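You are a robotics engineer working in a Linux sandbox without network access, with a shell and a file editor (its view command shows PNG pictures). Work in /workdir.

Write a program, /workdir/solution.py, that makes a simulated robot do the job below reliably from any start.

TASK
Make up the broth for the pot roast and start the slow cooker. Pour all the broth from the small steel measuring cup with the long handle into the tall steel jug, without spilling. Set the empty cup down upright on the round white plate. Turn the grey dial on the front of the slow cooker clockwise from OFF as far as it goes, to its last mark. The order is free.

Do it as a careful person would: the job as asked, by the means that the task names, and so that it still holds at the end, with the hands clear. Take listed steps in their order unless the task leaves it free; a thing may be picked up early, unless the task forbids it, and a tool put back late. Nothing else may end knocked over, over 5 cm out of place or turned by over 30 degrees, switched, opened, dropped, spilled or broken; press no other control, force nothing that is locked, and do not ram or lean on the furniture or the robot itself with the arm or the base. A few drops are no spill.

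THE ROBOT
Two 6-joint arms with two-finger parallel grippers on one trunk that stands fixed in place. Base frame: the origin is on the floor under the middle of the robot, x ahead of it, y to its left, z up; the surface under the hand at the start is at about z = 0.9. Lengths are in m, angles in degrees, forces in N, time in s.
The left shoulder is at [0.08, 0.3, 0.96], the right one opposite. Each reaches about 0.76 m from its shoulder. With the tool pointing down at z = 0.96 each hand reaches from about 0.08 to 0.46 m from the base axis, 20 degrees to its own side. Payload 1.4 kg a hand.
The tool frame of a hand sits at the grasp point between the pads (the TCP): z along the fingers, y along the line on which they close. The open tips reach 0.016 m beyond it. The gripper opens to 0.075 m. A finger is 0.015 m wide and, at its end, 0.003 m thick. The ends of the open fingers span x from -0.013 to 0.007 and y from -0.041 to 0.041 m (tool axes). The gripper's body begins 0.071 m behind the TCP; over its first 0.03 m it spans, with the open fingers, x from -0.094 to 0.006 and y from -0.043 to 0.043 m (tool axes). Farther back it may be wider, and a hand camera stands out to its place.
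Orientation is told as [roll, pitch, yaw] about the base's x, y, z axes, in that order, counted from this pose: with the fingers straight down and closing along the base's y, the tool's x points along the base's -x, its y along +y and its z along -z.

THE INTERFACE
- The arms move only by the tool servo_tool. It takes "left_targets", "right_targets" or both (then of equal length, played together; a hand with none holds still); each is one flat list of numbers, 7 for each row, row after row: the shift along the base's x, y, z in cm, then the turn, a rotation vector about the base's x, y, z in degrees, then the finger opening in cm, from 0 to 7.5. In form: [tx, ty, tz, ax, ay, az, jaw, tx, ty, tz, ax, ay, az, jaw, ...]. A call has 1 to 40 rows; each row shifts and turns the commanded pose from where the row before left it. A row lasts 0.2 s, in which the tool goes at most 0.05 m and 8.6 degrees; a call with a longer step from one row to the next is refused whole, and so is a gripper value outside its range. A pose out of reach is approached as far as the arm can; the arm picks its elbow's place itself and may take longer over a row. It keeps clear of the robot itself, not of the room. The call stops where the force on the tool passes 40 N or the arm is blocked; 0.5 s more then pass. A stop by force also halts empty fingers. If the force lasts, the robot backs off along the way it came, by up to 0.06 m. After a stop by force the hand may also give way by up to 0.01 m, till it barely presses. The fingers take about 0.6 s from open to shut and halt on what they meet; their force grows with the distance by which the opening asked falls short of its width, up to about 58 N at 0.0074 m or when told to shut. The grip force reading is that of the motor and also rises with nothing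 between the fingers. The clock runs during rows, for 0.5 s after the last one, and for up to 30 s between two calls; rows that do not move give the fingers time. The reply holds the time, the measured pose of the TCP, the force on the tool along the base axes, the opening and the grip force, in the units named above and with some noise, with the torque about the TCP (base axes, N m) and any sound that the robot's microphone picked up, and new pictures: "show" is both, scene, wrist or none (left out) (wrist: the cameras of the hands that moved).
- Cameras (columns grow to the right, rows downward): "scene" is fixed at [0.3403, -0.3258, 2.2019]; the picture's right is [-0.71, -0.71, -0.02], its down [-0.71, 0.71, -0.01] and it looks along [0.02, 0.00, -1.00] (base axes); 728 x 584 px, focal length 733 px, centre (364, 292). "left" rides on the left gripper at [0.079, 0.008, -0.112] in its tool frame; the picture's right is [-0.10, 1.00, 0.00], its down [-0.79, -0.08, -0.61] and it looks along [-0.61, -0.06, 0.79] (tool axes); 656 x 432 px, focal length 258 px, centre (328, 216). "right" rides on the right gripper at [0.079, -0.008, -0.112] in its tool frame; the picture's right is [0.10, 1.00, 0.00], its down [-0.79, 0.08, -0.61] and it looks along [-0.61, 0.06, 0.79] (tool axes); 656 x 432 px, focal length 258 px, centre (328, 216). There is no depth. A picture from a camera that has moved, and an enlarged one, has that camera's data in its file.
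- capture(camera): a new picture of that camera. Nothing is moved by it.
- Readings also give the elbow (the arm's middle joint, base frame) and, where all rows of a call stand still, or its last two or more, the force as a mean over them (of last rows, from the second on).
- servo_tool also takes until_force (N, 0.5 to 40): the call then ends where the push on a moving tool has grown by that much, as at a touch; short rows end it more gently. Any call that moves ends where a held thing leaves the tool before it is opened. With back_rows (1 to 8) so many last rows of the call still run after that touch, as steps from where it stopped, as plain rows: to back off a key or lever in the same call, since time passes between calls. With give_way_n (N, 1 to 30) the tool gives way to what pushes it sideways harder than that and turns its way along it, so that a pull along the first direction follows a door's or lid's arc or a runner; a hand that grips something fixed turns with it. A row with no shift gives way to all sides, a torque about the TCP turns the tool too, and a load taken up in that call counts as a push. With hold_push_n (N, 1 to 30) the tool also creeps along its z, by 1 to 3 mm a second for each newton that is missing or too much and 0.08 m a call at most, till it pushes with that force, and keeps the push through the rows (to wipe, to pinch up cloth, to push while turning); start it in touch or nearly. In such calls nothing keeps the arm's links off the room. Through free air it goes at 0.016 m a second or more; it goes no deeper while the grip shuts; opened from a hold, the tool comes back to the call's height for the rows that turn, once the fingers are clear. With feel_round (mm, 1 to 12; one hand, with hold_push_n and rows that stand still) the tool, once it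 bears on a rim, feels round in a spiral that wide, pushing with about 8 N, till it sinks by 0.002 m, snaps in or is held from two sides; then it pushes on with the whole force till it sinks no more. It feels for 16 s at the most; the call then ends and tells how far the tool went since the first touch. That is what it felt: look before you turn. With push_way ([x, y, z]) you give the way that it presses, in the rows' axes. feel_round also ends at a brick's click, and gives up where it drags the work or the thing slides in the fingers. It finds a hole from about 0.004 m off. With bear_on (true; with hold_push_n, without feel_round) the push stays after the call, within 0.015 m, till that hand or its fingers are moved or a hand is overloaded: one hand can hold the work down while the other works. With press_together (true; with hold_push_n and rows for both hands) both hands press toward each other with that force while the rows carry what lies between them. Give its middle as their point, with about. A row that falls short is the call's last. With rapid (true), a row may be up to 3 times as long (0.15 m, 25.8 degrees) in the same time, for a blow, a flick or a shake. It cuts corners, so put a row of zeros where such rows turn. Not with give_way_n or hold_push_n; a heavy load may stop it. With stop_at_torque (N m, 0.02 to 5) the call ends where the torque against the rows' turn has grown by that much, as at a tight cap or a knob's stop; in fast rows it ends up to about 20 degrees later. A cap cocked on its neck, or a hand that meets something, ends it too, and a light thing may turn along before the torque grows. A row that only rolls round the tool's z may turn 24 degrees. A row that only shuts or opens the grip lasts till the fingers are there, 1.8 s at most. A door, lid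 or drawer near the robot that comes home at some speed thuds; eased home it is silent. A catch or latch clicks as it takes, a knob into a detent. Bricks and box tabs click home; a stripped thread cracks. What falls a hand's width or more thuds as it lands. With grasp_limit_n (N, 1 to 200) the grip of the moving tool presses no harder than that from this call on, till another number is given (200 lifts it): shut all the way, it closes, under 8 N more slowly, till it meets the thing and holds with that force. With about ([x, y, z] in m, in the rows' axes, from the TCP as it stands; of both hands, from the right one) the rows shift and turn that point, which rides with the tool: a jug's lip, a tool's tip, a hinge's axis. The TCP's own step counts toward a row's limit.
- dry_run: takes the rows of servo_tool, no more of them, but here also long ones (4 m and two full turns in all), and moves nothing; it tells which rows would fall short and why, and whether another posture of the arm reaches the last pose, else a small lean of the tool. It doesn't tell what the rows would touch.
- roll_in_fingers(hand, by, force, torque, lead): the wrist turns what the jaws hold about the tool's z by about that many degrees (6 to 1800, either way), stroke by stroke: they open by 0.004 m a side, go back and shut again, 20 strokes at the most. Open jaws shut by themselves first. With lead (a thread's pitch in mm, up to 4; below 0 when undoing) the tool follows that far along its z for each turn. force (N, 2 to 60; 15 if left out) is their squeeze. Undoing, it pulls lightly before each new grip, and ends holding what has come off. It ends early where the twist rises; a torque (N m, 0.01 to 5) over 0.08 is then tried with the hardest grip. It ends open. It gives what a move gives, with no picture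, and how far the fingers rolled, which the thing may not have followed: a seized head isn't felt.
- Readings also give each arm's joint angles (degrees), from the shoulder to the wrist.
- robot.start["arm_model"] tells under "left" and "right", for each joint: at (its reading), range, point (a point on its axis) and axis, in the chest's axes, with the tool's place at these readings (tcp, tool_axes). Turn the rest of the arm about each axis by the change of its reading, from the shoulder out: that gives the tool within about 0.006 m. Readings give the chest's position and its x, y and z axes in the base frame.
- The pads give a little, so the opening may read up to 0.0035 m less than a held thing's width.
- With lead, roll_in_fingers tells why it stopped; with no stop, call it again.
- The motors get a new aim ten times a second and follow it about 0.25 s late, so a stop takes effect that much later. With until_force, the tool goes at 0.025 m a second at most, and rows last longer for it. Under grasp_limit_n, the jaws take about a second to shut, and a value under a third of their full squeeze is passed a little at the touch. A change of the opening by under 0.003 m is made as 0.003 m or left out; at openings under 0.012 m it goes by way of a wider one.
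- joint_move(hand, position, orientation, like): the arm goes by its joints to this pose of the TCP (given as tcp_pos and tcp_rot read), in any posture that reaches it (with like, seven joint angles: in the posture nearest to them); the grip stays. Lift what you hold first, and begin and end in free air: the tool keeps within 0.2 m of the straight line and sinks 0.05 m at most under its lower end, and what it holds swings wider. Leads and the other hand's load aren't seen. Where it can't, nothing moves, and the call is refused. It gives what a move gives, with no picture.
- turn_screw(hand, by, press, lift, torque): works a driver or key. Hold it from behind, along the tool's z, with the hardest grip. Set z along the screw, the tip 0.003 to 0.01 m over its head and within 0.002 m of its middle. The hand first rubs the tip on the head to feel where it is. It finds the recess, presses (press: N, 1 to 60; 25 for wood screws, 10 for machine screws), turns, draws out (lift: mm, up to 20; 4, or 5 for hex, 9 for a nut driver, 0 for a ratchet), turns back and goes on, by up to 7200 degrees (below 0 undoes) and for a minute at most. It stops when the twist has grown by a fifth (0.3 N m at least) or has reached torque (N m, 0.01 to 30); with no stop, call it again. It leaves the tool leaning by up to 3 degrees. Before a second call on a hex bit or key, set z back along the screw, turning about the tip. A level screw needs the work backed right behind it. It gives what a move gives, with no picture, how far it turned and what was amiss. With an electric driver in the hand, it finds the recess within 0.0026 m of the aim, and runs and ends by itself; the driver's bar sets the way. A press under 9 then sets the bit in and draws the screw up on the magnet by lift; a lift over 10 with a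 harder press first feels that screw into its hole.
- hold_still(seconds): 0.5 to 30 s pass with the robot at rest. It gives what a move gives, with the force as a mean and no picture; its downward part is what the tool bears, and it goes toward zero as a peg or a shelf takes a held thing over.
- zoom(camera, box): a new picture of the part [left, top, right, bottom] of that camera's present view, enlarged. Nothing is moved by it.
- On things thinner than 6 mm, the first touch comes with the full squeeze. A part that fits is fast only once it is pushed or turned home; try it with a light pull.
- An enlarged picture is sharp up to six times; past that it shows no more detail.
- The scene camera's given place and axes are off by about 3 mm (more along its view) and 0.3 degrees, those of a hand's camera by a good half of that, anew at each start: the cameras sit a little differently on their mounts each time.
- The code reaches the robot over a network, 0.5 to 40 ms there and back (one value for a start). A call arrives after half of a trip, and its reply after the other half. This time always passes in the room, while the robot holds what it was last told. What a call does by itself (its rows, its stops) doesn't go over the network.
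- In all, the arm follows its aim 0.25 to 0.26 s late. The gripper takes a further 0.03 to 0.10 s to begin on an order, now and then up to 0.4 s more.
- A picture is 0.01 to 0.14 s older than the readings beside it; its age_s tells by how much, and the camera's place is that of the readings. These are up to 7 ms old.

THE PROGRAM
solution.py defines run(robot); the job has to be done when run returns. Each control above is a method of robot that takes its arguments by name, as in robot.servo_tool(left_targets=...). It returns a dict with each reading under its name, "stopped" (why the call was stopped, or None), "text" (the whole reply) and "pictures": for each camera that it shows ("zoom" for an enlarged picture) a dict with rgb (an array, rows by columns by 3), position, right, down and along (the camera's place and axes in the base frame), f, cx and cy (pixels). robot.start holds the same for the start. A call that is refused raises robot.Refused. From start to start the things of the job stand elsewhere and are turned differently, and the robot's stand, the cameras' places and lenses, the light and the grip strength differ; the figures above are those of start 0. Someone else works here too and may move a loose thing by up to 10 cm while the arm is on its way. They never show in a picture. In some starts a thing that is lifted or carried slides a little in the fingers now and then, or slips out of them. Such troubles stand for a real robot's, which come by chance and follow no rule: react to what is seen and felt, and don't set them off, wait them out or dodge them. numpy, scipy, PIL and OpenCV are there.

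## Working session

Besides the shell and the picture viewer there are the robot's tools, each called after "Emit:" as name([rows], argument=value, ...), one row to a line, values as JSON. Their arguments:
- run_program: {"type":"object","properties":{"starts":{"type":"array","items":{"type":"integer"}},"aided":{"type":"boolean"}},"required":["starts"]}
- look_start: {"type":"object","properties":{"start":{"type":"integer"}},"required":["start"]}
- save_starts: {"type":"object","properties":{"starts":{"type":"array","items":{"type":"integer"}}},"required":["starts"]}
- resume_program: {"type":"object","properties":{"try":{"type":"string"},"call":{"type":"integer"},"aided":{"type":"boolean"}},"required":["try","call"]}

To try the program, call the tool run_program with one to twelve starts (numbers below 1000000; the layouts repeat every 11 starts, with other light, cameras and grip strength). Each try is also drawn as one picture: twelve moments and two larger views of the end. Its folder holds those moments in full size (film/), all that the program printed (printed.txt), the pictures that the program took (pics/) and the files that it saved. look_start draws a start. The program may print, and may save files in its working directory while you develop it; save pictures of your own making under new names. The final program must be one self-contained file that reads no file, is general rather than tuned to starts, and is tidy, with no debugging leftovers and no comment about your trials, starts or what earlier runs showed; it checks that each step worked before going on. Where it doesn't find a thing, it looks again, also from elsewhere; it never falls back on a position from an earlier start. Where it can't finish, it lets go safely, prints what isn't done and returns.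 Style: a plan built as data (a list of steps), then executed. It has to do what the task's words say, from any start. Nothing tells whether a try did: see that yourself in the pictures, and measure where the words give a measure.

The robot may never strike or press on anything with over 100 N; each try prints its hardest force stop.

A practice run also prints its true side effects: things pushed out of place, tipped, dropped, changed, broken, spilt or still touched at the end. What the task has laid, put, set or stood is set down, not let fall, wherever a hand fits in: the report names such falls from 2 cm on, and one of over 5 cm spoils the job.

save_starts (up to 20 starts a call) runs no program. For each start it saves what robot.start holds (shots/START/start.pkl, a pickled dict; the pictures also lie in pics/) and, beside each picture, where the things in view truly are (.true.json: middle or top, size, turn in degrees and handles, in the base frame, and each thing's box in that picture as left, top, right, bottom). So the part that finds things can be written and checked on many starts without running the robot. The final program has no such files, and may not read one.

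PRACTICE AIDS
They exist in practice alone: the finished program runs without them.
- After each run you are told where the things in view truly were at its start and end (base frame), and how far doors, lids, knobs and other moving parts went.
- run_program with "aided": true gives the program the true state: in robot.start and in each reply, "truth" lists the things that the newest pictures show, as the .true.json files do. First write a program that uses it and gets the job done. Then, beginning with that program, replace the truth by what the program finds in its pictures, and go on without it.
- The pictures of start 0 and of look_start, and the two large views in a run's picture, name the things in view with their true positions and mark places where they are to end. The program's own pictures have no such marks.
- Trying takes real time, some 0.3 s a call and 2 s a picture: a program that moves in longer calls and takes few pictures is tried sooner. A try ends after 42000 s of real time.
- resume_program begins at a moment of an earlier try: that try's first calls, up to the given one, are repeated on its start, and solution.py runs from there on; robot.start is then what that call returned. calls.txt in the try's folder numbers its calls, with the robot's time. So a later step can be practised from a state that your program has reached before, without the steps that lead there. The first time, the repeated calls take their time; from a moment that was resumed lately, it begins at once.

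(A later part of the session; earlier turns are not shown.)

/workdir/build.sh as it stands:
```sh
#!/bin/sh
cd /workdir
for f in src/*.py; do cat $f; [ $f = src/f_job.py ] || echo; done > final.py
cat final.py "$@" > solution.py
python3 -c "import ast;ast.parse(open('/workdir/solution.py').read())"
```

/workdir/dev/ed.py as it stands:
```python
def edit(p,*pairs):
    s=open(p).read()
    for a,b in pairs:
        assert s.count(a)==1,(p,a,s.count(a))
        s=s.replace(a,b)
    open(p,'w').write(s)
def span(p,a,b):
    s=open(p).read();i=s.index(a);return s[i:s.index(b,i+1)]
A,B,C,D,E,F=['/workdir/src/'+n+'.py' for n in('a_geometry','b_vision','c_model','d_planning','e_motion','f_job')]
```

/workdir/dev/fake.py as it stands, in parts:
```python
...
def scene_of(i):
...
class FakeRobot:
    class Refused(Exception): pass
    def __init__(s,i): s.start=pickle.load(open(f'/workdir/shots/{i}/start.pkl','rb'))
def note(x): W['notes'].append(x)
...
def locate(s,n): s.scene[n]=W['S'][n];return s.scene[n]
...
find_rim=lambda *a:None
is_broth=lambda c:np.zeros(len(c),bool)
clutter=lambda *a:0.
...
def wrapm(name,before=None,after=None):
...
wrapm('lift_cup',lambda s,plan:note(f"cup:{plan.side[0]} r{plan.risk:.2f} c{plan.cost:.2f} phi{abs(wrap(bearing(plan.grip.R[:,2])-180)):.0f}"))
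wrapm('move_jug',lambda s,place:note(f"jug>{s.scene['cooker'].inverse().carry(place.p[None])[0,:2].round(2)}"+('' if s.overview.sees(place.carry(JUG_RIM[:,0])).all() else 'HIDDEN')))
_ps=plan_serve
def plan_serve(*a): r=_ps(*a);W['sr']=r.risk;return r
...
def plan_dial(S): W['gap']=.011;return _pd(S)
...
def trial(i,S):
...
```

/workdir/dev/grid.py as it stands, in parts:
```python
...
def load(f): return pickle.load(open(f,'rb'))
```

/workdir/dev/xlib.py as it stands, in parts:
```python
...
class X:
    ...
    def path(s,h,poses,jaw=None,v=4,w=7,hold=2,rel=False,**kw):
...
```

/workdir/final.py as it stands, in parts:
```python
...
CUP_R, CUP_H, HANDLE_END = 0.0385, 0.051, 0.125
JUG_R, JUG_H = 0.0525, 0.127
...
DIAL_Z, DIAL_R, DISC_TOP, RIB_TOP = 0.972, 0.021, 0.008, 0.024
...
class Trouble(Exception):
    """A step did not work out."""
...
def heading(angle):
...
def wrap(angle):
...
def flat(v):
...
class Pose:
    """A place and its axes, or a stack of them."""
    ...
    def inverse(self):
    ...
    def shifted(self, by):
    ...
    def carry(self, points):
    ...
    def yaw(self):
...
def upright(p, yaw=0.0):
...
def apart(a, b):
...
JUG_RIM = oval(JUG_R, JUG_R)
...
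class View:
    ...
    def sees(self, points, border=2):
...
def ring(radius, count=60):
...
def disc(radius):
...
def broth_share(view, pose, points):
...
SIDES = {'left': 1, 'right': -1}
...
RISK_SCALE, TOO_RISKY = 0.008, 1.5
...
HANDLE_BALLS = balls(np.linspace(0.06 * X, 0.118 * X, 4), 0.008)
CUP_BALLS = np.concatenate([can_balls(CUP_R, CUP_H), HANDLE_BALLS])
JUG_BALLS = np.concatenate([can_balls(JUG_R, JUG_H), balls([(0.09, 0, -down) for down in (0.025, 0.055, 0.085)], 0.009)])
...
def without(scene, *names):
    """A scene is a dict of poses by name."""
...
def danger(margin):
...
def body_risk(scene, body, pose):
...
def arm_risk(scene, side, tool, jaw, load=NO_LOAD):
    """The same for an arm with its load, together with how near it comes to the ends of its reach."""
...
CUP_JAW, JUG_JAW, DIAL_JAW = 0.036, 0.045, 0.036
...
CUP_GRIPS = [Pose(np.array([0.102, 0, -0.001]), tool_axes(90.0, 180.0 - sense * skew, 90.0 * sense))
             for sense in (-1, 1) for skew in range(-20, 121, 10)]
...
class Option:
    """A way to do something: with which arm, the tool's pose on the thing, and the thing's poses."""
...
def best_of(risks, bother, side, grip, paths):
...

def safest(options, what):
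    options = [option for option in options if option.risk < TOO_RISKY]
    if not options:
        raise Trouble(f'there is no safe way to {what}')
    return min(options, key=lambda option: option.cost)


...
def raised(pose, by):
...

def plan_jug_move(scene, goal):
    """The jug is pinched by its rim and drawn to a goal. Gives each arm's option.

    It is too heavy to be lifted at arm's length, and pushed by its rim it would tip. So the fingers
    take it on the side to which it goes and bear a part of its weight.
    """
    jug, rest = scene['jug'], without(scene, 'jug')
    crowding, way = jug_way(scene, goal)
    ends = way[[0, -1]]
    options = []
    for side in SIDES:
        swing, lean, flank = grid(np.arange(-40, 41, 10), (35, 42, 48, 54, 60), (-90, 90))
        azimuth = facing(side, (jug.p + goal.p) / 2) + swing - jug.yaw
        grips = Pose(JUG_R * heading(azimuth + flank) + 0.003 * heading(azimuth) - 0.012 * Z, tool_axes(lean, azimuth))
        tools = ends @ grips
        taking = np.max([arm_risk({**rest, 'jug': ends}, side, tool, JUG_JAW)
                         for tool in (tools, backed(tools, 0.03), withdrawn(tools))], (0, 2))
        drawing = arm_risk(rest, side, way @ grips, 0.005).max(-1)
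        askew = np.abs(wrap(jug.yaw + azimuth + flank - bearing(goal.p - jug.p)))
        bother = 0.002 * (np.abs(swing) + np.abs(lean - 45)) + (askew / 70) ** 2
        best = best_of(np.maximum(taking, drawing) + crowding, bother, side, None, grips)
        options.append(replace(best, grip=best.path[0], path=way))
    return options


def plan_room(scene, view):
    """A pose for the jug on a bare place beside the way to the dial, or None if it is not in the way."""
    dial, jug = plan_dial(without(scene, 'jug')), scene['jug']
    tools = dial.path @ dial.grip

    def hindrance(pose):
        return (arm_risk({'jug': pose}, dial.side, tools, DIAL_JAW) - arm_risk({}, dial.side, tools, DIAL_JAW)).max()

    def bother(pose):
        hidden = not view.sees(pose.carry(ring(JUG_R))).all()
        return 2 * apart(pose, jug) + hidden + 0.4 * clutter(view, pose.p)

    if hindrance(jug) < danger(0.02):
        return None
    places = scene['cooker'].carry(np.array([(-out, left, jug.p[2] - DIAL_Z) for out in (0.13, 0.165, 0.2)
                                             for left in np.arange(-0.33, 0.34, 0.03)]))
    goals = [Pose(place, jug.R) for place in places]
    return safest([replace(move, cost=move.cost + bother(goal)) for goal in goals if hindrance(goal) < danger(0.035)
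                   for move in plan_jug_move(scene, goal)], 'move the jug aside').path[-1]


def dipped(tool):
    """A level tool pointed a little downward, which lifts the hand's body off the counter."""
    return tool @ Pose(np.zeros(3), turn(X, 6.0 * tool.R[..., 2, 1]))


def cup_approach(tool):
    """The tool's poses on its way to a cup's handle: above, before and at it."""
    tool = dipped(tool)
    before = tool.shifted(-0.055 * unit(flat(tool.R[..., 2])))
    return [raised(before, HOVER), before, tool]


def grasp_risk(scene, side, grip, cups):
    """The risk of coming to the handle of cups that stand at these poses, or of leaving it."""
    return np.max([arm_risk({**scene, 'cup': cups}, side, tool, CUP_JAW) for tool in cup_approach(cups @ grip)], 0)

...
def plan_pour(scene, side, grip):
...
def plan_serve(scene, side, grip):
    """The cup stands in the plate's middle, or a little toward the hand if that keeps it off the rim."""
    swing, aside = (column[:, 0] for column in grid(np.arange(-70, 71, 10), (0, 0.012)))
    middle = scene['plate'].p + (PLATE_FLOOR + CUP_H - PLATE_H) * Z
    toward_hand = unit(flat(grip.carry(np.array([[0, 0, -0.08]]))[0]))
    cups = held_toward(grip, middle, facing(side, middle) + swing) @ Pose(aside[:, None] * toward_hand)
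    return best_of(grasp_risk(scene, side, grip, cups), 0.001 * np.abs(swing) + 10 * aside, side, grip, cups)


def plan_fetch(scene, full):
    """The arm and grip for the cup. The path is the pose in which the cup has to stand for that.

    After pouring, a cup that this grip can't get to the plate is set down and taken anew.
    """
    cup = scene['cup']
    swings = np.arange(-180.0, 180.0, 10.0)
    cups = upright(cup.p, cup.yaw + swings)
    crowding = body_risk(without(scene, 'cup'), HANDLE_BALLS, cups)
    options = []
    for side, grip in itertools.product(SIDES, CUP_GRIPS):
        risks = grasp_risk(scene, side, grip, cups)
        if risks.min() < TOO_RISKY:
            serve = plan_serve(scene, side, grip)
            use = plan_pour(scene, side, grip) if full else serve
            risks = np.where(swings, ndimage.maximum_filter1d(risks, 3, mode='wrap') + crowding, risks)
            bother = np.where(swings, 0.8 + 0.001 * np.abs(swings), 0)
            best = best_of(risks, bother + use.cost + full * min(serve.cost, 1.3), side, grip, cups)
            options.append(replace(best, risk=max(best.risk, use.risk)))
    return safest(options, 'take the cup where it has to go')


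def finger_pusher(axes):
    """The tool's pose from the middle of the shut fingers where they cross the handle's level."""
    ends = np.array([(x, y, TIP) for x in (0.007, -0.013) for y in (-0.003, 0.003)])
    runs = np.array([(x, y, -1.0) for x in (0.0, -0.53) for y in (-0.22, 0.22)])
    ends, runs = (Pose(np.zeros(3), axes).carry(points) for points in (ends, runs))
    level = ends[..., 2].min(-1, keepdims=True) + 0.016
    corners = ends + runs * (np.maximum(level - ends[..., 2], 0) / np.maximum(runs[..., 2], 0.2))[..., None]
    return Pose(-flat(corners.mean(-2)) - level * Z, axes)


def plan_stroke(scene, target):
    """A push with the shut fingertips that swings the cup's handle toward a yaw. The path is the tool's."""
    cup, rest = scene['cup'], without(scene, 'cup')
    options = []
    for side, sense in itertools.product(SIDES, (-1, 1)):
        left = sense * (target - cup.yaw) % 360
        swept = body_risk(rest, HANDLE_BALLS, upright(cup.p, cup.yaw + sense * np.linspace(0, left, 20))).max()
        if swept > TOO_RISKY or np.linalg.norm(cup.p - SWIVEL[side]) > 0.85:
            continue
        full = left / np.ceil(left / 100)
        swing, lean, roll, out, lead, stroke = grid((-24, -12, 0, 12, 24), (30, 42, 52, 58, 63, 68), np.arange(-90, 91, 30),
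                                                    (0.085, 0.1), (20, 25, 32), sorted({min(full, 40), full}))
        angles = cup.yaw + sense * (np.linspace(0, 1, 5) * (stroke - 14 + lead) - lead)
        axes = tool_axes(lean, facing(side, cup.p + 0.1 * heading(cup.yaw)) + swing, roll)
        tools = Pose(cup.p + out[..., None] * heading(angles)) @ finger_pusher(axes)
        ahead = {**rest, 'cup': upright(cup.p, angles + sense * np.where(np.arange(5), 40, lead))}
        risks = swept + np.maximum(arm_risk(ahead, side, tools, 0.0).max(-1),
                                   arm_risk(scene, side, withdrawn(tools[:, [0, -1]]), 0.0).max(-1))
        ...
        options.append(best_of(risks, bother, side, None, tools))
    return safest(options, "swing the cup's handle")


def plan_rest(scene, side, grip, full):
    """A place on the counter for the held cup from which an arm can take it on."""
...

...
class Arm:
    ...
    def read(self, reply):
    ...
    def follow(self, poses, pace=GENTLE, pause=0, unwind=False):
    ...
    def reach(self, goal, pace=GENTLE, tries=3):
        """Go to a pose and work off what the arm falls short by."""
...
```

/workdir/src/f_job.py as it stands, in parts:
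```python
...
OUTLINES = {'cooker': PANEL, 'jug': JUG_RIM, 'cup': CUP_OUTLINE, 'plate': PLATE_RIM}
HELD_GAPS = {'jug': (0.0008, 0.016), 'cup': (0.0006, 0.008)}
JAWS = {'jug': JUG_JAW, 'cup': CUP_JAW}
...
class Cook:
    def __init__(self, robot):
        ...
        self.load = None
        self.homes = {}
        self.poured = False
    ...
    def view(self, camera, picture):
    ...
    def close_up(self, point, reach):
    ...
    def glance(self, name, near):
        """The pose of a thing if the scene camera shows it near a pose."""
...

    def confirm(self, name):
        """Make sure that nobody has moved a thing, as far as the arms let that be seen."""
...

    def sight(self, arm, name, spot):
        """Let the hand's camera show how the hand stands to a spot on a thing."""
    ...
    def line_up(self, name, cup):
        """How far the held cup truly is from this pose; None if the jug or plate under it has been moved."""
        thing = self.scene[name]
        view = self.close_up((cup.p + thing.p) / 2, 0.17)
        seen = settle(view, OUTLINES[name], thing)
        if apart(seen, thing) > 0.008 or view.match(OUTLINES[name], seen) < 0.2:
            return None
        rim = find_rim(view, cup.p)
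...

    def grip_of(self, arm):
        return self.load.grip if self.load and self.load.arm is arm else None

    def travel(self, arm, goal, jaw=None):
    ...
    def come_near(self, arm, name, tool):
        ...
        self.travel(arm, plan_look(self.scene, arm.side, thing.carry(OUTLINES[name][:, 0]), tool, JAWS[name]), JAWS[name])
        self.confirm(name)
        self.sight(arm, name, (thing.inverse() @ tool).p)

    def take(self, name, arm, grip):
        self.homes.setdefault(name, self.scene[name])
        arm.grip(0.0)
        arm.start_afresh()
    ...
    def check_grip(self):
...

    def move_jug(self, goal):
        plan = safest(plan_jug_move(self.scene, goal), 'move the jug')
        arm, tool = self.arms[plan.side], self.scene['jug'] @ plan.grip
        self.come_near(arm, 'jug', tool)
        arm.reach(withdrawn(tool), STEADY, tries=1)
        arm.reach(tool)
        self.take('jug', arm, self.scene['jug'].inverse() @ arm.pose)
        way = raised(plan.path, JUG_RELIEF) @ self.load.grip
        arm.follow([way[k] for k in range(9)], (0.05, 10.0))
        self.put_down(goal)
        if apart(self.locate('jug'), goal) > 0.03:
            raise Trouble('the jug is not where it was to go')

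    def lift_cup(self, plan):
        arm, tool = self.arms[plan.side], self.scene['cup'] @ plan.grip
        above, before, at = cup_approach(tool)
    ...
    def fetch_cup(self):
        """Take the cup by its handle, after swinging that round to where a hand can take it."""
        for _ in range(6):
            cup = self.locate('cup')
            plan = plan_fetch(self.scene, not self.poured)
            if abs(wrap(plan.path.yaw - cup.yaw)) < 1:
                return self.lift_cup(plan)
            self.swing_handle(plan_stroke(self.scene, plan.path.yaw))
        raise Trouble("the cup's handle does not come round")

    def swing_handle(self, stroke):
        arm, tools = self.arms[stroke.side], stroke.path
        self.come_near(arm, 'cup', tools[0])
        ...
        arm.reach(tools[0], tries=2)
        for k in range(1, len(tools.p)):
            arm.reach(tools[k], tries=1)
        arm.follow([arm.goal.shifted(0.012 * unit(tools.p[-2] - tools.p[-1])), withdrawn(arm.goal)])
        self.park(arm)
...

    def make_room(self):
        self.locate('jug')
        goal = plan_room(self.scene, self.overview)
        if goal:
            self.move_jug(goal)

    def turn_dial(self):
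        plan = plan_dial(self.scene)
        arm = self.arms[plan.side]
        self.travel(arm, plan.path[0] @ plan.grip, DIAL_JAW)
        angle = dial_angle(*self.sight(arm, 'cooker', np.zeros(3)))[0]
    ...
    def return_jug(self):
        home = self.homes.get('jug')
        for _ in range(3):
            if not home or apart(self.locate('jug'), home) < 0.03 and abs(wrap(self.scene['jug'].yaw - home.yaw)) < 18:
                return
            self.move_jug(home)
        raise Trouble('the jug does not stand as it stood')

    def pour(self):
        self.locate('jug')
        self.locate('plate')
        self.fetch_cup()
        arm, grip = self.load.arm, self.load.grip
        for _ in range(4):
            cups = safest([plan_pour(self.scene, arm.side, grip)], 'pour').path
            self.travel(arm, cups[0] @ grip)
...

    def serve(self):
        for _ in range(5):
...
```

View /workdir/runs/027_start10/film/00_0s.png

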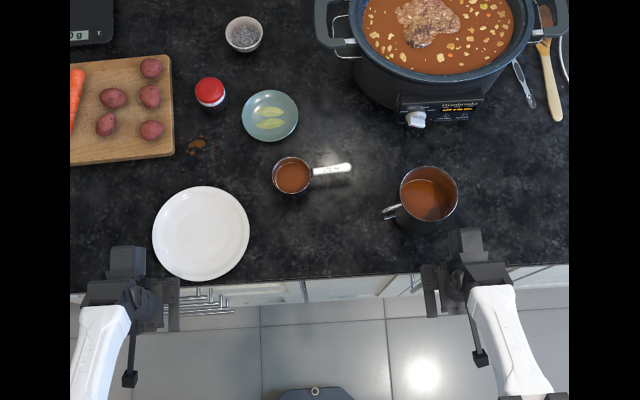

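```bash
cd /workdir && python3 - <<'EOF'
exec(open('/workdir/dev/ed.py').read())
edit(D,(span(D,'def plan_room','def dipped'),'''def hindrance(dial, jug):
    """The risk that the jug adds to a way of turning the dial."""
    tools = dial.path @ dial.grip
    return (arm_risk({'jug': jug}, dial.side, tools, DIAL_JAW) - arm_risk({}, dial.side, tools, DIAL_JAW)).max()


def in_view(view, jug):
    return view.sees(jug.carry(ring(JUG_R))).all()


def moves_aside(scene, view):
    """Options to draw the jug to a bare place beside the way to the dial."""
    dial, jug = plan_dial(without(scene, 'jug')), scene['jug']
    places = scene['cooker'].carry(np.array([(-out, left, jug.p[2] - DIAL_Z) for out in (0.13, 0.165, 0.2)
                                             for left in np.arange(-0.33, 0.34, 0.03)]))
    options = []
    for goal in (Pose(place, jug.R) for place in places):
        if hindrance(dial, goal) < danger(0.035):
            bother = 2 * apart(goal, jug) + (not in_view(view, goal)) + 0.4 * clutter(view, goal.p)
            options += [replace(move, cost=move.cost + bother) for move in plan_jug_move(scene, goal)]
    return options


def plan_room(scene, view):
    """A pose for the jug that frees the way to the dial, or None if it is not in the way."""
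    if hindrance(plan_dial(without(scene, 'jug')), scene['jug']) > danger(0.02):
        return safest(moves_aside(scene, view), 'move the jug aside').path[-1]


'''),
(span(D,'def plan_fetch','def finger_pusher'),''),
(span(D,'def plan_stroke','    cup, rest = scene[\'cup\'], without'),'''def plan_strokes(scene, target):
    """Pushes with the shut fingertips that swing the cup's handle toward a yaw. Their path is the tool's."""
'''),
('''    return safest(options, "swing the cup's handle")
''','''    return options


def fetch_options(scene, full):
    """Grips on the cup as it stands and, where that is easier, strokes that first swing its handle round.

    After pouring, a cup that its grip can't get to the plate is set down and taken anew.
    """
    cup = scene['cup']
    swings = np.arange(0.0, 360.0, 10.0)
    cups = upright(cup.p, cup.yaw + swings)
    crowding = body_risk(without(scene, 'cup'), HANDLE_BALLS, cups)
    direct, swung = [], []
    for side, grip in itertools.product(SIDES, CUP_GRIPS):
        risks = grasp_risk(scene, side, grip, cups)
        if risks.min() < TOO_RISKY:
            serve = plan_serve(scene, side, grip)
            use = plan_pour(scene, side, grip) if full else serve
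            onward = use.cost + full * min(serve.cost, 1.3)
            direct.append(Option(max(risks[0], use.risk), risks[0] + onward, side, grip, cup))
            risks = ndimage.maximum_filter1d(risks, 3, mode='wrap') + crowding
            swung.append(best_of(risks[1:], onward + 0.5 + 0.001 * np.abs(wrap(swings[1:])), side, grip, cups[1:]))
    aim = min(swung, key=lambda option: option.cost, default=None)
    if aim is None or aim.cost > min(option.cost for option in direct):
        return direct
    return direct + [replace(stroke, cost=stroke.cost + aim.cost) for stroke in plan_strokes(scene, aim.path.yaw)]


def plan_access(scene, view):
    """A pose for the jug that frees the way to the cup's handle, or None if that would not help."""
    def effort(things):
        return min([option.cost for option in safe(fetch_options(things, True))] + [5.0])

    bearable = effort(scene) - 0.3
    if bearable > 0.8:
        moves = sorted(safe(moves_aside(scene, view)), key=lambda move: move.cost)
        goals = [move.path[-1] for move in moves if in_view(view, move.path[-1])]
        return next((goal for goal in goals[:12:2] if effort({**scene, 'jug': goal}) < bearable), None)
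'''),
('''def safest(options, what):
    options = [option for option in options if option.risk < TOO_RISKY]
    if not options:
        raise Trouble(f'there is no safe way to {what}')
    return min(options, key=lambda option: option.cost)
''','''def safe(options):
    """The options that are not too risky, the best first."""
    return sorted((option for option in options if option.risk < TOO_RISKY), key=lambda option: option.cost)


def safest(options, what):
    if not safe(options):
        raise Trouble(f'there is no safe way to {what}')
    return safe(options)[0]
'''),
('''        moves = sorted(safe(moves_aside(scene, view)), key=lambda move: move.cost)
        goals = [move.path[-1] for move in moves if in_view(view, move.path[-1])]
''','''        goals = [move.path[-1] for move in safe(moves_aside(scene, view)) if in_view(view, move.path[-1])]
'''))
edit(F,(span(F,'            cup = self.locate(\'cup\')\n            plan = plan_fetch','        raise Trouble("the cup\'s handle does not'),'''            self.locate('cup')
            plan = safest(fetch_options(self.scene, not self.poured), 'take the cup')
            if plan.grip:
                return self.lift_cup(plan)
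            self.swing_handle(plan)
'''),
('''    def make_room(self):
        self.locate('jug')
        goal = plan_room(self.scene, self.overview)
        if goal:
            self.move_jug(goal)
''','''    def make_room(self, planner=plan_room):
        self.locate('jug')
        goal = planner(self.scene, self.overview)
        if goal:
            self.move_jug(goal)
'''),
('''        self.locate('jug')
        self.locate('plate')
        self.fetch_cup()
''','''        self.locate('plate')
        self.locate('cup')
        self.make_room(plan_access)
        self.fetch_cup()
'''))
EOF
cat > dev/pert.py <<'EOF'
"""offline: layouts with noise (mode n) or one thing moved by up to 10 cm (mode m)"""
import sys
mode,first,last=sys.argv[1],int(sys.argv[2]),int(sys.argv[3]);step=int(sys.argv[4]) if len(sys.argv)>4 else 1
__name__='x';exec(open('/workdir/dev/fake.py').read())
def free(S,n):
    p=S['cooker'].inverse().carry(S[n].p[None])[0]
    R={'cup':.04,'jug':.055,'plate':.1}
    if p[0]<-.286+R[n]*.9 or p[0]>-.03-R[n]: return False
    if p[1]>.15 and p[0]>-.035-R[n]: return False
    def pts(k):
        if k=='plate': return S[k].carry(np.r_[ring(.1),ring(.05)])
        b={'cup':CUP_BALLS,'jug':JUG_BALLS}[k];return S[k].carry(b[:,:3])
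    a=pts(n)
    if S['cooker'].inverse().carry(a)[:,0].max()>-.03: return False
    for k in R:
        if k!=n and np.linalg.norm((a[:,None]-pts(k)[None])[...,:2],axis=-1).min()<.02: return False
    return True
def make(i):
    g=np.random.default_rng(i);S=scene_of(i);txt=''
    if mode=='m':
        n=('cup','jug','cup','plate')[(i//11)%4];h=S[n]
        while True:
            d=g.uniform(.04,.1)*heading(g.uniform(0,360));S[n]=upright(h.p+d,h.yaw+g.uniform(-20,20))
            if free(S,n): break
        txt=f'{n}{d[:2].round(2)}'
    for n in('cup','jug','plate','cooker'):
        S[n]=upright(S[n].p+flat(g.normal(0,.005 if n=='cooker' else .002,3)),S[n].yaw+g.normal(0,1))
    S['dial']=S['cooker'];return S,txt
ok=0;N=0
for i in range(first,last,step):
    S,txt=make(i);print(f'L{i%11}',txt,end=' ');ok+=trial(i,S);N+=1
print('OK',ok,'of',N)
EOF
sed -i "s#shots/{i}/start.pkl#shots/{i%99}/start.pkl#" dev/fake.py
(python3 dev/pert.py n 0 44 2 > /tmp/n0.txt 2>&1 &) ; python3 dev/pert.py n 1 44 2 > /tmp/n1.txt 2>&1; sleep 15; cat /tmp/n0.txt /tmp/n1.txt | sort -s -k1,1 | sed 's/ | move:. r/ r/g' | cut -c1-230
```

```text
     !! Trying to set the empty cup on the plate: the right arm has no free way. 
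     !! Not done: set the empty cup on the plate.
L0  0 cup:r r0.42 c1.02 phi100 | pour:r r0.00 | jug>[-0.17  0.24] r0.24 | jug>[-0.12  0.01] r0.24 serve r0.46 dial r0.36 T131 cpu6 
L0  22 cup:r r0.40 c0.99 phi100 | pour:r r0.00 | jug>[-0.16  0.24] r0.30 | jug>[-0.13 -0.  ] r0.30 serve r0.46 dial r0.36 T135 cpu6 
L0  11 cup:r r0.41 c0.97 phi90 | pour:r r0.00 | jug>[-0.13  0.24] r0.25 | jug>[-0.13  0.01] r0.25 serve r0.43 dial r0.36 T132 cpu6 
L0  33 cup:r r0.40 c0.99 phi100 | pour:r r0.00 | jug>[-0.16  0.24] r0.20 | jug>[-0.14  0.01] r0.20 serve r0.45 dial r0.36 T130 cpu6 
L1  12 cup:l r0.36 c0.86 phi40 | pour:l r0.00 | jug>[-0.17  0.27] r0.19 | jug>[-0.21  0.15] r0.27 serve r0.49 dial r0.36 T131 cpu6 
L1  34 cup:l r0.36 c0.86 phi40 | pour:l r0.00 | jug>[-0.2  0.3] r0.19 | jug>[-0.23  0.14] r0.24 serve r0.49 dial r0.36 T132 cpu6 
L1  1 cup:l r0.36 c0.86 phi40 | pour:l r0.00 | jug>[-0.2   0.27] r0.19 | jug>[-0.22  0.15] r0.19 serve r0.49 dial r0.36 T132 cpu6 
L1  23 cup:l r0.36 c0.86 phi40 | pour:l r0.00 | jug>[-0.2   0.27] r0.19 | jug>[-0.22  0.13] r0.30 serve r0.49 dial r0.36 T132 cpu6 
L10  10 jug>[-0.2   0.33] r0.76 | cup:r r0.39 c0.96 phi40 | pour:r r0.00 | rest | cup:r r0.49 c0.88 phi0 | rest | cup:r r0.48 c0.84 phi40 | rest | cup:r r0.48 c0.83 phi40 | rest | jug>[-0.18  0.  ] serve r2.36 dial r0.56 T241 cpu1
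L10  32 jug>[-0.2  -0.27] r0.32 | cup:r r0.36 c0.85 phi70 | pour:r r0.00 | jug>[-0.19  0.  ] r0.25 serve r0.49 dial r0.68 T156 cpu8 
L10  21 jug>[-0.2  -0.27] r0.24 | cup:r r0.48 c0.97 phi70 | pour:r r0.00 | jug>[-0.18  0.01] r0.27 serve r0.49 dial r0.48 T157 cpu8 
L10  43 jug>[-0.2  -0.27] r0.23 | cup:r r0.37 c0.86 phi70 | pour:r r0.00 | jug>[-0.19  0.01] r0.26 serve r0.49 dial r0.53 T157 cpu8 
L2  2 cup:r r0.35 c0.83 phi40 | pour:r r0.00 | jug>[-0.17 -0.24] r0.19 | jug>[-0.14  0.03] r0.19 serve r0.48 dial r0.36 T142 cpu6 
L2  24 cup:r r0.35 c0.84 phi40 | pour:r r0.00 | jug>[-0.16 -0.24] r0.19 | jug>[-0.15  0.03] r0.19 serve r0.48 dial r0.36 T142 cpu6 
L2  13 cup:r r0.36 c0.84 phi40 | pour:r r0.00 | jug>[-0.16 -0.24] r0.19 | jug>[-0.14  0.02] r0.19 serve r0.48 dial r0.36 T142 cpu6 
L2  35 cup:r r0.36 c0.84 phi40 | pour:r r0.00 | jug>[-0.17 -0.24] r0.19 | jug>[-0.15  0.03] r0.19 serve r0.48 dial r0.36 T142 cpu6 
L3  14 jug>[-0.2  -0.27] r0.20 | cup:r r0.35 c0.86 phi40 | pour:r r0.00 | jug>[-0.22  0.03] r0.20 serve r0.48 dial r0.86 T160 cpu7 
L3  36 cup:r r0.42 c1.29 phi90 | pour:r r0.00 | jug>[-0.2   0.24] r0.48 | jug>[-0.21  0.04] r0.36 serve r0.70 dial r0.65 T154 cpu9 
L3  3 jug>[-0.2  -0.27] r0.20 | cup:r r0.35 c0.86 phi40 | pour:r r0.00 | jug>[-0.22  0.04] r0.21 serve r0.49 dial r0.68 T160 cpu9 
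L3  25 jug>[-0.2  -0.27] r0.22 | cup:r r0.35 c0.86 phi40 | pour:r r0.00 | jug>[-0.22  0.05] r0.21 serve r0.49 dial r0.82 T160 cpu9 
L4  4 swing:l r0.39 87>157 | cup:r r0.35 c0.84 phi40 | pour:r r0.00 | jug>[-0.2   0.27] r0.39 | jug>[-0.12  0.12] r0.64 serve r0.49 dial r0.59 T175 cpu24 
L4  26 swing:l r0.31 88>148 | cup:r r0.35 c0.84 phi40 | pour:r r0.00 | jug>[-0.2   0.27] r0.49 | jug>[-0.12  0.11] r0.68 serve r0.48 dial r0.69 T174 cpu11 
L4  15 swing:l r0.39 85>155 | cup:r r0.35 c0.84 phi40 | pour:r r0.00 | jug>[-0.2   0.27] r0.47 | jug>[-0.12  0.12] r0.76 serve r0.49 dial r0.58 T175 cpu24 
L4  37 swing:l r0.37 87>157 | cup:r r0.35 c0.84 phi40 | pour:r r0.00 | jug>[-0.2   0.27] r0.49 | jug>[-0.12  0.12] r0.59 serve r0.48 dial r0.67 T175 cpu19 
L5  16 swing:r r0.29 6>61 | swing:l r0.18 61>111 | cup:r r0.35 c0.86 phi70 | pour:r r0.00 | jug>[-0.2   0.24] r0.36 | jug>[-0.14  0.05] r0.32 serve r0.49 dial r0.56 T198 cpu33 
L5  38 swing:r r0.30 6>61 | swing:l r0.21 61>121 | cup:r r0.36 c0.85 phi60 | pour:r r0.00 | jug>[-0.2   0.24] r0.34 | jug>[-0.14  0.06] r0.32 serve r0.49 dial r0.53 T199 cpu30 
L5  5 swing:l r0.31 5>60 | cup:r r0.69 c1.58 phi110 | pour:r r0.00 | jug>[-0.2   0.24] r0.50 | jug>[-0.14  0.05] r0.32 serve r0.71 dial r0.54 T174 cpu22 
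L5  27 swing:r r0.29 4>59 | swing:l r0.19 59>119 | cup:r r0.36 c0.85 phi60 | pour:r r0.00 | jug>[-0.2   0.24] r0.39 | jug>[-0.14  0.05] r0.32 serve r0.49 dial r0.48 T199 cpu20 
L6  6 cup:r r0.37 c0.87 phi30 | pour:r r0.00 | jug>[-0.2   0.27] r0.20 | jug>[-0.19  0.09] r0.20 serve r0.50 dial r0.36 T143 cpu5 
L6  28 cup:r r0.39 c0.87 phi40 | pour:r r0.00 | jug>[-0.17  0.27] r0.29 | jug>[-0.2   0.09] r0.31 serve r0.48 dial r0.36 T145 cpu6 
L6  17 cup:r r0.37 c0.87 phi30 | pour:r r0.00 | jug>[-0.17  0.27] r0.25 | jug>[-0.19  0.08] r0.25 serve r0.50 dial r0.36 T144 cpu6 
L6  39 cup:r r0.37 c0.87 phi30 | pour:r r0.00 | jug>[-0.17  0.27] r0.26 | jug>[-0.2  0.1] r0.21 serve r0.50 dial r0.36 T144 cpu6 
L7  18 swing:l r0.14 -4>-64 | cup:r r0.36 c0.86 phi60 | pour:r r0.00 | jug>[-0.13 -0.21] r0.35 | jug>[-0.12 -0.03] r0.39 serve r0.49 dial r0.77 T177 cpu33 
L7  7 swing:l r0.14 -4>-64 | cup:r r0.36 c0.85 phi60 | pour:r r0.00 | jug>[-0.13 -0.21] r0.35 | jug>[-0.12 -0.03] r0.34 serve r0.48 dial r0.69 T176 cpu32 
L7  29 swing:l r0.14 -3>-63 | cup:r r0.36 c0.85 phi60 | pour:r r0.00 | jug>[-0.17 -0.24] r0.33 | jug>[-0.11 -0.03] r0.37 serve r0.48 dial r0.55 T175 cpu20 
L8  8 cup:l r0.35 c0.85 phi70 | pour:l r0.01 | jug>[-0.2  -0.24] r0.24 | jug>[-0.21  0.06] r0.20 serve r0.49 dial r0.87 T144 cpu6 
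L8  30 cup:l r0.35 c0.85 phi70 | pour:l r0.01 | jug>[-0.2  -0.24] r0.20 | jug>[-0.21  0.07] r0.22 serve r0.49 dial r0.79 T143 cpu6 
L8  19 cup:l r0.35 c0.86 phi70 | pour:l r0.02 | jug>[-0.2   0.27] r0.62 | jug>[-0.21  0.07] r0.48 serve r0.49 dial r0.73 T147 cpu6 
L8  41 cup:l r0.35 c0.85 phi70 | pour:l r0.01 | jug>[-0.2  -0.24] r0.21 | jug>[-0.21  0.08] r0.21 serve r0.49 dial r0.78 T143 cpu6 
L9  20 cup:r r0.36 c0.84 phi40 | pour:r r0.00 | jug>[-0.2  -0.24] r0.25 | jug>[-0.16 -0.  ] r0.21 serve r0.48 dial r0.51 T144 cpu6 
L9  9 cup:r r0.36 c0.84 phi40 | pour:r r0.00 | jug>[-0.2   0.24] r0.32 | jug>[-0.16 -0.02] r0.21 serve r0.48 dial r0.54 T152 cpu6 
L9  31 cup:r r0.36 c0.84 phi40 | pour:r r0.00 | jug>[-0.2   0.24] r0.32 | jug>[-0.16 -0.01] r0.22 serve r0.48 dial r0.51 T149 cpu6 
OK 22 of 22
```

```bash
cd /workdir && python3 - <<'EOF'
exec(open('/workdir/dev/ed.py').read())
edit(D,(span(D,'    bearable = effort(scene) - 0.3','def plan_rest'),'''    as_it_is, aside = effort(scene), {}
    if as_it_is > 1.1:
        for move in safe(moves_aside(scene, view)):
            goal = move.path[-1]
            flank = np.sign((scene['cooker'].inverse() @ goal).p[1])
            if flank not in aside and in_view(view, goal):
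                aside[flank] = (effort({**scene, 'jug': goal}) + 0.4 * move.cost, goal)
    return min([(as_it_is, None), *aside.values()], key=lambda choice: choice[0])[1]


'''),
('''    return best_of(grasp_risk(scene, side, grip, cups), 0.001 * np.abs(swing) + 10 * aside, side, grip, cups)
''','''    risks = grasp_risk(scene, side, grip, cups) + body_risk(without(scene, 'cup'), CUP_BALLS, raised(cups, 0.05))
    return best_of(risks, 0.001 * np.abs(swing) + 10 * aside, side, grip, cups)
'''))
EOF
(python3 dev/pert.py m 0 88 2 > /tmp/m0.txt 2>&1 &) ; python3 dev/pert.py m 1 88 2 > /tmp/m1.txt 2>&1; sleep 20; cat /tmp/m0.txt /tmp/m1.txt | grep -B1 -E '!!|^OK|\{' | grep -v '^--' | sed 's/ | move:. r/ r/g' | cut -c1-260
```

```text
L3 jug[ 0.04 -0.04] 58 cup:r r0.37 c0.91 phi60 | pour:r r0.00 | jug>[-0.2  -0.27] r0.20 | jug>[-0.17  0.  ] r0.20 serve r0.51 dial r0.66 T153 cpu6 
L5 jug[0.06 0.01] 60 swing:r r0.22 6>93 | cup:r r0.36 c0.91 phi80 | pour:r r0.01 | jug>[-0.17 -0.27] r0.60 | jug>[-0.09  0.07] r1.40 serve r0.52 dial r0.62 T179 cpu14 {'take:slack'}
L9 plate[0.07 0.07] 86 cup:r r0.36 c0.85 phi40 | pour:r r0.00 | jug>[-0.2   0.24] r0.22 | jug>[-0.16 -0.  ] r0.21 serve r0.49 dial r0.48 T152 cpu6 
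OK 44 of 44
L2 jug[-0.08  0.02] 57 cup:r r0.35 c0.84 phi40 | pour:r r0.00 | jug>[-0.17  0.27] r0.32 | jug>[-0.22  0.04] r0.28 serve r0.48 dial r0.36 T147 cpu5 
L4 jug[0.02 0.06] 59 swing:l r0.40 86>156 | cup:r r0.35 c0.85 phi40 | pour:r r0.00 | jug>[-0.2   0.33] r1.49 | jug>[-0.09  0.18] | jug>[-0.09  0.18] | jug>[-0.09  0.18] | jug>[-0.09  0.18] | jug>[-0.09  0.18] | jug>[-0.09  0.18] serve r0.49 dial r0.66 T149 cpu
     !! Trying to put the jug back: there is no safe way to move the jug. 
     !! Not done: put the jug back.
L10 plate[ 0.05 -0.03] 87 cup:r r0.49 c1.47 phi120 | pour:r r0.00 | jug>[-0.2   0.24] r0.33 | jug>[-0.18 -0.01] r0.33 serve r0.81 dial r0.51 T151 cpu11 
OK 43 of 44
```

```bash
cd /workdir && python3 - <<'EOF'
exec(open('/workdir/dev/ed.py').read())
edit(D,('''    """A pose for the jug that frees the way to the dial, or None if it is not in the way."""
    if hindrance(plan_dial(without(scene, 'jug')), scene['jug']) > danger(0.02):
        return safest(moves_aside(scene, view), 'move the jug aside').path[-1]
''','''    """A move of the jug that frees the way to the dial, or None if it is not in the way."""
    if hindrance(plan_dial(without(scene, 'jug')), scene['jug']) < danger(0.02):
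        return None
    return safest(moves_aside(scene, view), 'move the jug aside')


def plan_return(scene, home):
    """A move of the jug back to its place, or just short of it if that is cramped."""
    outward = -scene['cooker'].R[:, 0]
    return safest([replace(move, cost=move.cost + 25 * short) for short in (0.0, 0.012, 0.025)
                   for move in jug_moves(scene, home.shifted(short * outward))], 'put the jug back')
'''),
('def plan_jug_move(scene, goal):','def jug_moves(scene, goal):'),
('for move in plan_jug_move(scene, goal)]\n    return options','for move in jug_moves(scene, goal)]\n    return options'),
('"""A pose for the jug that frees the way to the cup\'s handle','"""A move of the jug that frees the way to the cup\'s handle'),
("+ 0.4 * move.cost, goal)","+ 0.4 * move.cost, move)"))
edit(F,('''    def move_jug(self, goal):
        plan = safest(plan_jug_move(self.scene, goal), 'move the jug')
        arm, tool = self.arms[plan.side], self.scene['jug'] @ plan.grip
''','''    def move_jug(self, plan):
        arm, tool, goal = self.arms[plan.side], self.scene['jug'] @ plan.grip, plan.path[-1]
'''),
('''        self.take('jug', arm, self.scene['jug'].inverse() @ arm.pose)
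''','''        self.take('jug', arm, self.scene['jug'].inverse() @ arm.pose)
        self.jug_home = self.jug_home or self.scene['jug']
'''),
('''        self.homes.setdefault(name, self.scene[name])
''',''),
('self.homes = {}','self.jug_home = None'),
('''        goal = planner(self.scene, self.overview)
        if goal:
            self.move_jug(goal)
''','''        plan = planner(self.scene, self.overview)
        if plan:
            self.move_jug(plan)
'''),
(span(F,"        home = self.homes.get('jug')","        raise Trouble('the jug does not stand as"),'''        for _ in range(3):
            jug, home = self.locate('jug'), self.jug_home
            if not home or apart(jug, home) < 0.035 and abs(wrap(jug.yaw - home.yaw)) < 18:
                return
            self.move_jug(plan_return(self.scene, home))
'''),
('''        thing = self.scene[name]
        view = self.close_up((cup.p + thing.p) / 2, 0.17)
''','''        thing = self.scene[name]
        if not self.overview.sees(thing.p):
            return np.zeros(3)
        view = self.close_up((cup.p + thing.p) / 2, 0.17)
'''))
edit('/workdir/dev/fake.py',('''wrapm('move_jug',lambda s,place:note(f"jug>{s.scene['cooker'].inverse().carry(place.p[None])[0,:2].round(2)}"+('' if s.overview.sees(place.carry(JUG_RIM[:,0])).all() else 'HIDDEN')))''',
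'''wrapm('move_jug',lambda s,pl:note(f"jug>{s.scene['cooker'].inverse().carry(pl.path[-1].p[None])[0,:2].round(2)}{pl.side[0]} r{pl.risk:.2f}"+('' if s.overview.sees(pl.path[-1].carry(JUG_RIM[:,0])).all() else 'HIDDEN')))'''))
EOF
python3 dev/fake.py 3 4 7 10 | cut -c1-240; python3 dev/pert.py m 59 61 | cut -c1-260; ./build.sh dev/trace.py
```

```text
3 jug>[-0.2  -0.27]r r0.20 | cup:r r0.35 c0.87 phi40 | pour:r r0.00 | jug>[-0.22  0.04]r r0.22 serve r0.49 dial r0.72 T160 cpu9 
4 swing:l r0.38 86>156 | cup:r r0.35 c0.85 phi40 | pour:r r0.00 | jug>[-0.2   0.27]r r0.44 | jug>[-0.12  0.12]r r0.66 serve r0.49 dial r0.57 T173 cpu15 
7 swing:l r0.14 -3>-63 | cup:r r0.36 c0.86 phi60 | pour:r r0.00 | jug>[-0.13 -0.21]r r0.32 | jug>[-0.12 -0.04]r r0.34 serve r0.49 dial r0.72 T176 cpu18 
10 jug>[-0.2   0.24]r r0.75 | cup:r r0.40 c0.94 phi40 | pour:r r0.00 | jug>[-0.18  0.  ]r r0.31 serve r0.50 dial r0.57 T146 cpu7 
L4 jug[0.02 0.06] 59 swing:l r0.40 86>156 | cup:r r0.35 c0.85 phi40 | pour:r r0.00 | jug>[-0.2   0.33]r r1.49 | jug>[-0.12  0.18]r r0.68 serve r0.49 dial r0.66 T177 cpu12 {'take:slack'}
L5 jug[0.06 0.01] 60 swing:r r0.22 6>93 | cup:r r0.36 c0.91 phi80 | pour:r r0.01 | jug>[-0.17 -0.27]r r0.60 | jug>[-0.1   0.07]r r0.75 serve r0.52 dial r0.62 T179 cpu17 
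OK 2 of 2
```

```bash
cd /workdir && python3 - <<'EOF'
exec(open('/workdir/dev/ed.py').read())
edit(D,(span(D,'def hindrance','def plan_return'),'''def hindrance(dial, jug):
    """The risk that the jug adds to a way of turning the dial."""
    tools = dial.path @ dial.grip
    return (arm_risk({'jug': jug}, dial.side, tools, DIAL_JAW) - arm_risk({}, dial.side, tools, DIAL_JAW)).max()


def moves_to(scene, view, goals):
    """The moves of the jug to any of these goals. Near, bare places that the scene camera sees cost least."""
    options = []
    for goal in goals:
        hidden = not view.sees(goal.carry(ring(JUG_R))).all()
        bother = 2 * apart(goal, scene['jug']) + hidden + 0.4 * clutter(view, goal.p)
        options += [replace(move, cost=move.cost + bother) for move in jug_moves(scene, goal)]
    return options


def plan_room(scene, view):
    """A move of the jug that frees the way to the dial, or None if it is not in the way."""
    dial, jug = plan_dial(without(scene, 'jug')), scene['jug']
    if hindrance(dial, jug) < danger(0.02):
        return None
    places = scene['cooker'].carry(np.array([(-out, left, jug.p[2] - DIAL_Z) for out in (0.13, 0.165, 0.2)
                                             for left in np.arange(-0.33, 0.34, 0.03)]))
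    goals = [Pose(place, jug.R) for place in places if hindrance(dial, Pose(place, jug.R)) < danger(0.035)]
    return safest(moves_to(scene, view, goals), 'move the jug aside')


'''),
(span(D,'    as_it_is, aside = effort','def plan_rest'),'''    choices = [(effort(scene), None)]
    if choices[0][0] > 1.1:
        for left in (-0.16, -0.09, 0.09, 0.16):
            goal = scene['jug'].shifted(left * scene['cooker'].R[:, 1])
            choices += [(effort({**scene, 'jug': goal}) + 0.7 * move.cost, move)
                        for move in safe(moves_to(scene, view, [goal]))[:1]]
    return min(choices, key=lambda choice: choice[0])[1]


'''))
EOF
python3 dev/fake.py 0 3 4 5 7 10 21 32 | cut -c1-240
```

```text
0 cup:r r0.41 c1.01 phi100 | pour:r r0.00 | jug>[-0.13  0.24]r r0.25 | jug>[-0.13  0.01]r r0.25 serve r0.47 dial r0.36 T131 cpu6 
3 jug>[-0.22 -0.05]r r0.19 | cup:r r0.36 c0.90 phi60 | pour:r r0.00 | jug>[-0.2  -0.27]r r0.21 | jug>[-0.22  0.04]r r0.22 serve r0.51 dial r0.72 T175 cpu13 
4 swing:l r0.38 86>156 | cup:r r0.35 c0.85 phi40 | pour:r r0.00 | jug>[-0.2   0.27]r r0.44 | jug>[-0.12  0.12]r r0.66 serve r0.49 dial r0.57 T173 cpu17 
5 swing:r r0.31 5>60 | swing:l r0.20 60>120 | cup:r r0.36 c0.86 phi60 | pour:r r0.00 | jug>[-0.2   0.24]r r0.35 | jug>[-0.15  0.06]r r0.32 serve r0.49 dial r0.57 T198 cpu24 
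7 swing:l r0.14 -3>-63 | cup:r r0.36 c0.86 phi60 | pour:r r0.00 | jug>[-0.13 -0.21]r r0.32 | jug>[-0.12 -0.04]r r0.34 serve r0.49 dial r0.72 T176 cpu26 
10 jug>[-0.18 -0.09]r r0.20 | cup:r r0.37 c0.89 phi80 | pour:r r0.00 | jug>[-0.2   0.24]r r0.42 | jug>[-0.18  0.  ]r r0.31 serve r0.52 dial r0.57 T177 cpu13 
21 jug>[-0.18 -0.09]r r0.20 | cup:r r0.37 c0.89 phi80 | pour:r r0.00 | jug>[-0.2  -0.27]r r0.21 | jug>[-0.18  0.  ]r r0.26 serve r0.52 dial r0.57 T171 cpu12 
32 jug>[-0.18 -0.09]r r0.20 | cup:r r0.37 c0.89 phi80 | pour:r r0.00 | jug>[-0.2  -0.27]r r0.21 | jug>[-0.18  0.  ]r r0.26 serve r0.52 dial r0.57 T171 cpu12 
```

```bash
cd /workdir && python3 - <<'EOF'
exec(open('/workdir/dev/ed.py').read())
edit(F,
(span(F,'    def confirm(self, name):','    def sight(self'),'''    def confirm(self, name, within=0.008):
        """Make sure that nobody has moved a thing, as far as the arms let that be seen."""
        seen = self.glance(name, self.scene[name])
        if seen and apart(seen, self.scene[name]) > within:
            self.scene[name] = seen
            raise Trouble(f'the {name} has been moved')

'''),
('''        self.confirm(name)
        self.sight(arm, name, (thing''','''        for other in LOOSE:
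            self.confirm(other, 0.008 if other == name else 0.02)
        self.sight(arm, name, (thing'''),
('''HELD_GAPS =''','''LOOSE = ('cup', 'jug', 'plate')
HELD_GAPS ='''),
('''    def grip_of(self, arm):
''','''    def free_arm(self, side):
        if self.load:
            raise Trouble(f'the {self.load.name} is still in the hand')
        return self.arms[side]

    def grip_of(self, arm):
'''),
("arm, tool, goal = self.arms[plan.side], self.scene['jug']","arm, tool, goal = self.free_arm(plan.side), self.scene['jug']"),
("arm, tool = self.arms[plan.side], self.scene['cup']","arm, tool = self.free_arm(plan.side), self.scene['cup']"),
("arm, tools = self.arms[stroke.side], stroke.path","arm, tools = self.free_arm(stroke.side), stroke.path"),
("""        arm = self.arms[plan.side]
        self.travel(arm, plan.path[0] @ plan.grip, DIAL_JAW)""","""        arm = self.free_arm(plan.side)
        self.travel(arm, plan.path[0] @ plan.grip, DIAL_JAW)"""),
(span(F,'    def pour(self):','    def serve(self):'),'''    def tip_cup(self, cups, off):
        """Take the cup through its pouring poses and back. Tells whether it is empty then.

        What it was seen to be off by may lie in the arm or in the grip, so each gets half of it.
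        """
        arm = self.load.arm
        grip = (arm.pose @ self.load.grip.inverse()).shifted(off / 2).inverse() @ arm.pose
        tools = list(cups.shifted(-off / 2) @ grip)
        arm.reach(tools[0])
        arm.follow(tools[1:], (0.1, 40.0), pause=8)
        arm.follow(tools[-3::-2], (0.12, 42.0), pause=3)
        self.check_grip()
        cup = (arm.pose @ grip.inverse()).shifted(off / 2)
        view = self.close_up(cup.p, 0.12)
        rim = find_rim(view, cup.p)
        return broth_share(view, rim[0] if rim else cup, disc(0.7 * CUP_R)) < 0.3

    def pour(self):
        if not self.load:
            self.locate('plate')
            self.locate('cup')
            self.make_room(plan_access)
            self.fetch_cup()
        arm, grip = self.load.arm, self.load.grip
        for _ in range(4):
            cups = safest([plan_pour(self.scene, arm.side, grip)], 'pour').path
            self.travel(arm, cups[0] @ grip)
            arm.reach(arm.goal)
            self.check_grip()
            off = self.line_up('jug', arm.pose @ grip.inverse())
            if off is None:
                self.locate('jug')
            elif self.tip_cup(cups, off):
                self.poured = True
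                return
        raise Trouble('there is still broth in the cup')

'''),
("arm.follow([way[k] for k in range(9)], (0.05, 10.0))","arm.follow(list(way), (0.05, 10.0))"),
("""        for k in range(1, len(tools.p)):
            arm.reach(tools[k], tries=1)
""","""        for tool in tools[1:]:
            arm.reach(tool, tries=1)
"""))
edit('/workdir/dev/fake.py',("is_broth=lambda c:np.zeros(len(c),bool)","is_broth=lambda c:np.zeros(len(c),bool)"))
EOF
python3 dev/fake.py 0 4 | cut -c1-240; ./build.sh dev/trace.py
```

```text
0 cup:r r0.41 c1.01 phi100 | pour:r r0.00 | jug>[-0.13  0.24]r r0.25 | jug>[-0.13  0.01]r r0.25 serve r0.47 dial r0.36 T131 cpu6 
4 swing:l r0.38 86>156 | cup:r r0.35 c0.85 phi40 | pour:r r0.00 | jug>[-0.2   0.27]r r0.44 | jug>[-0.12  0.12]r r0.66 serve r0.49 dial r0.57 T173 cpu17 
```

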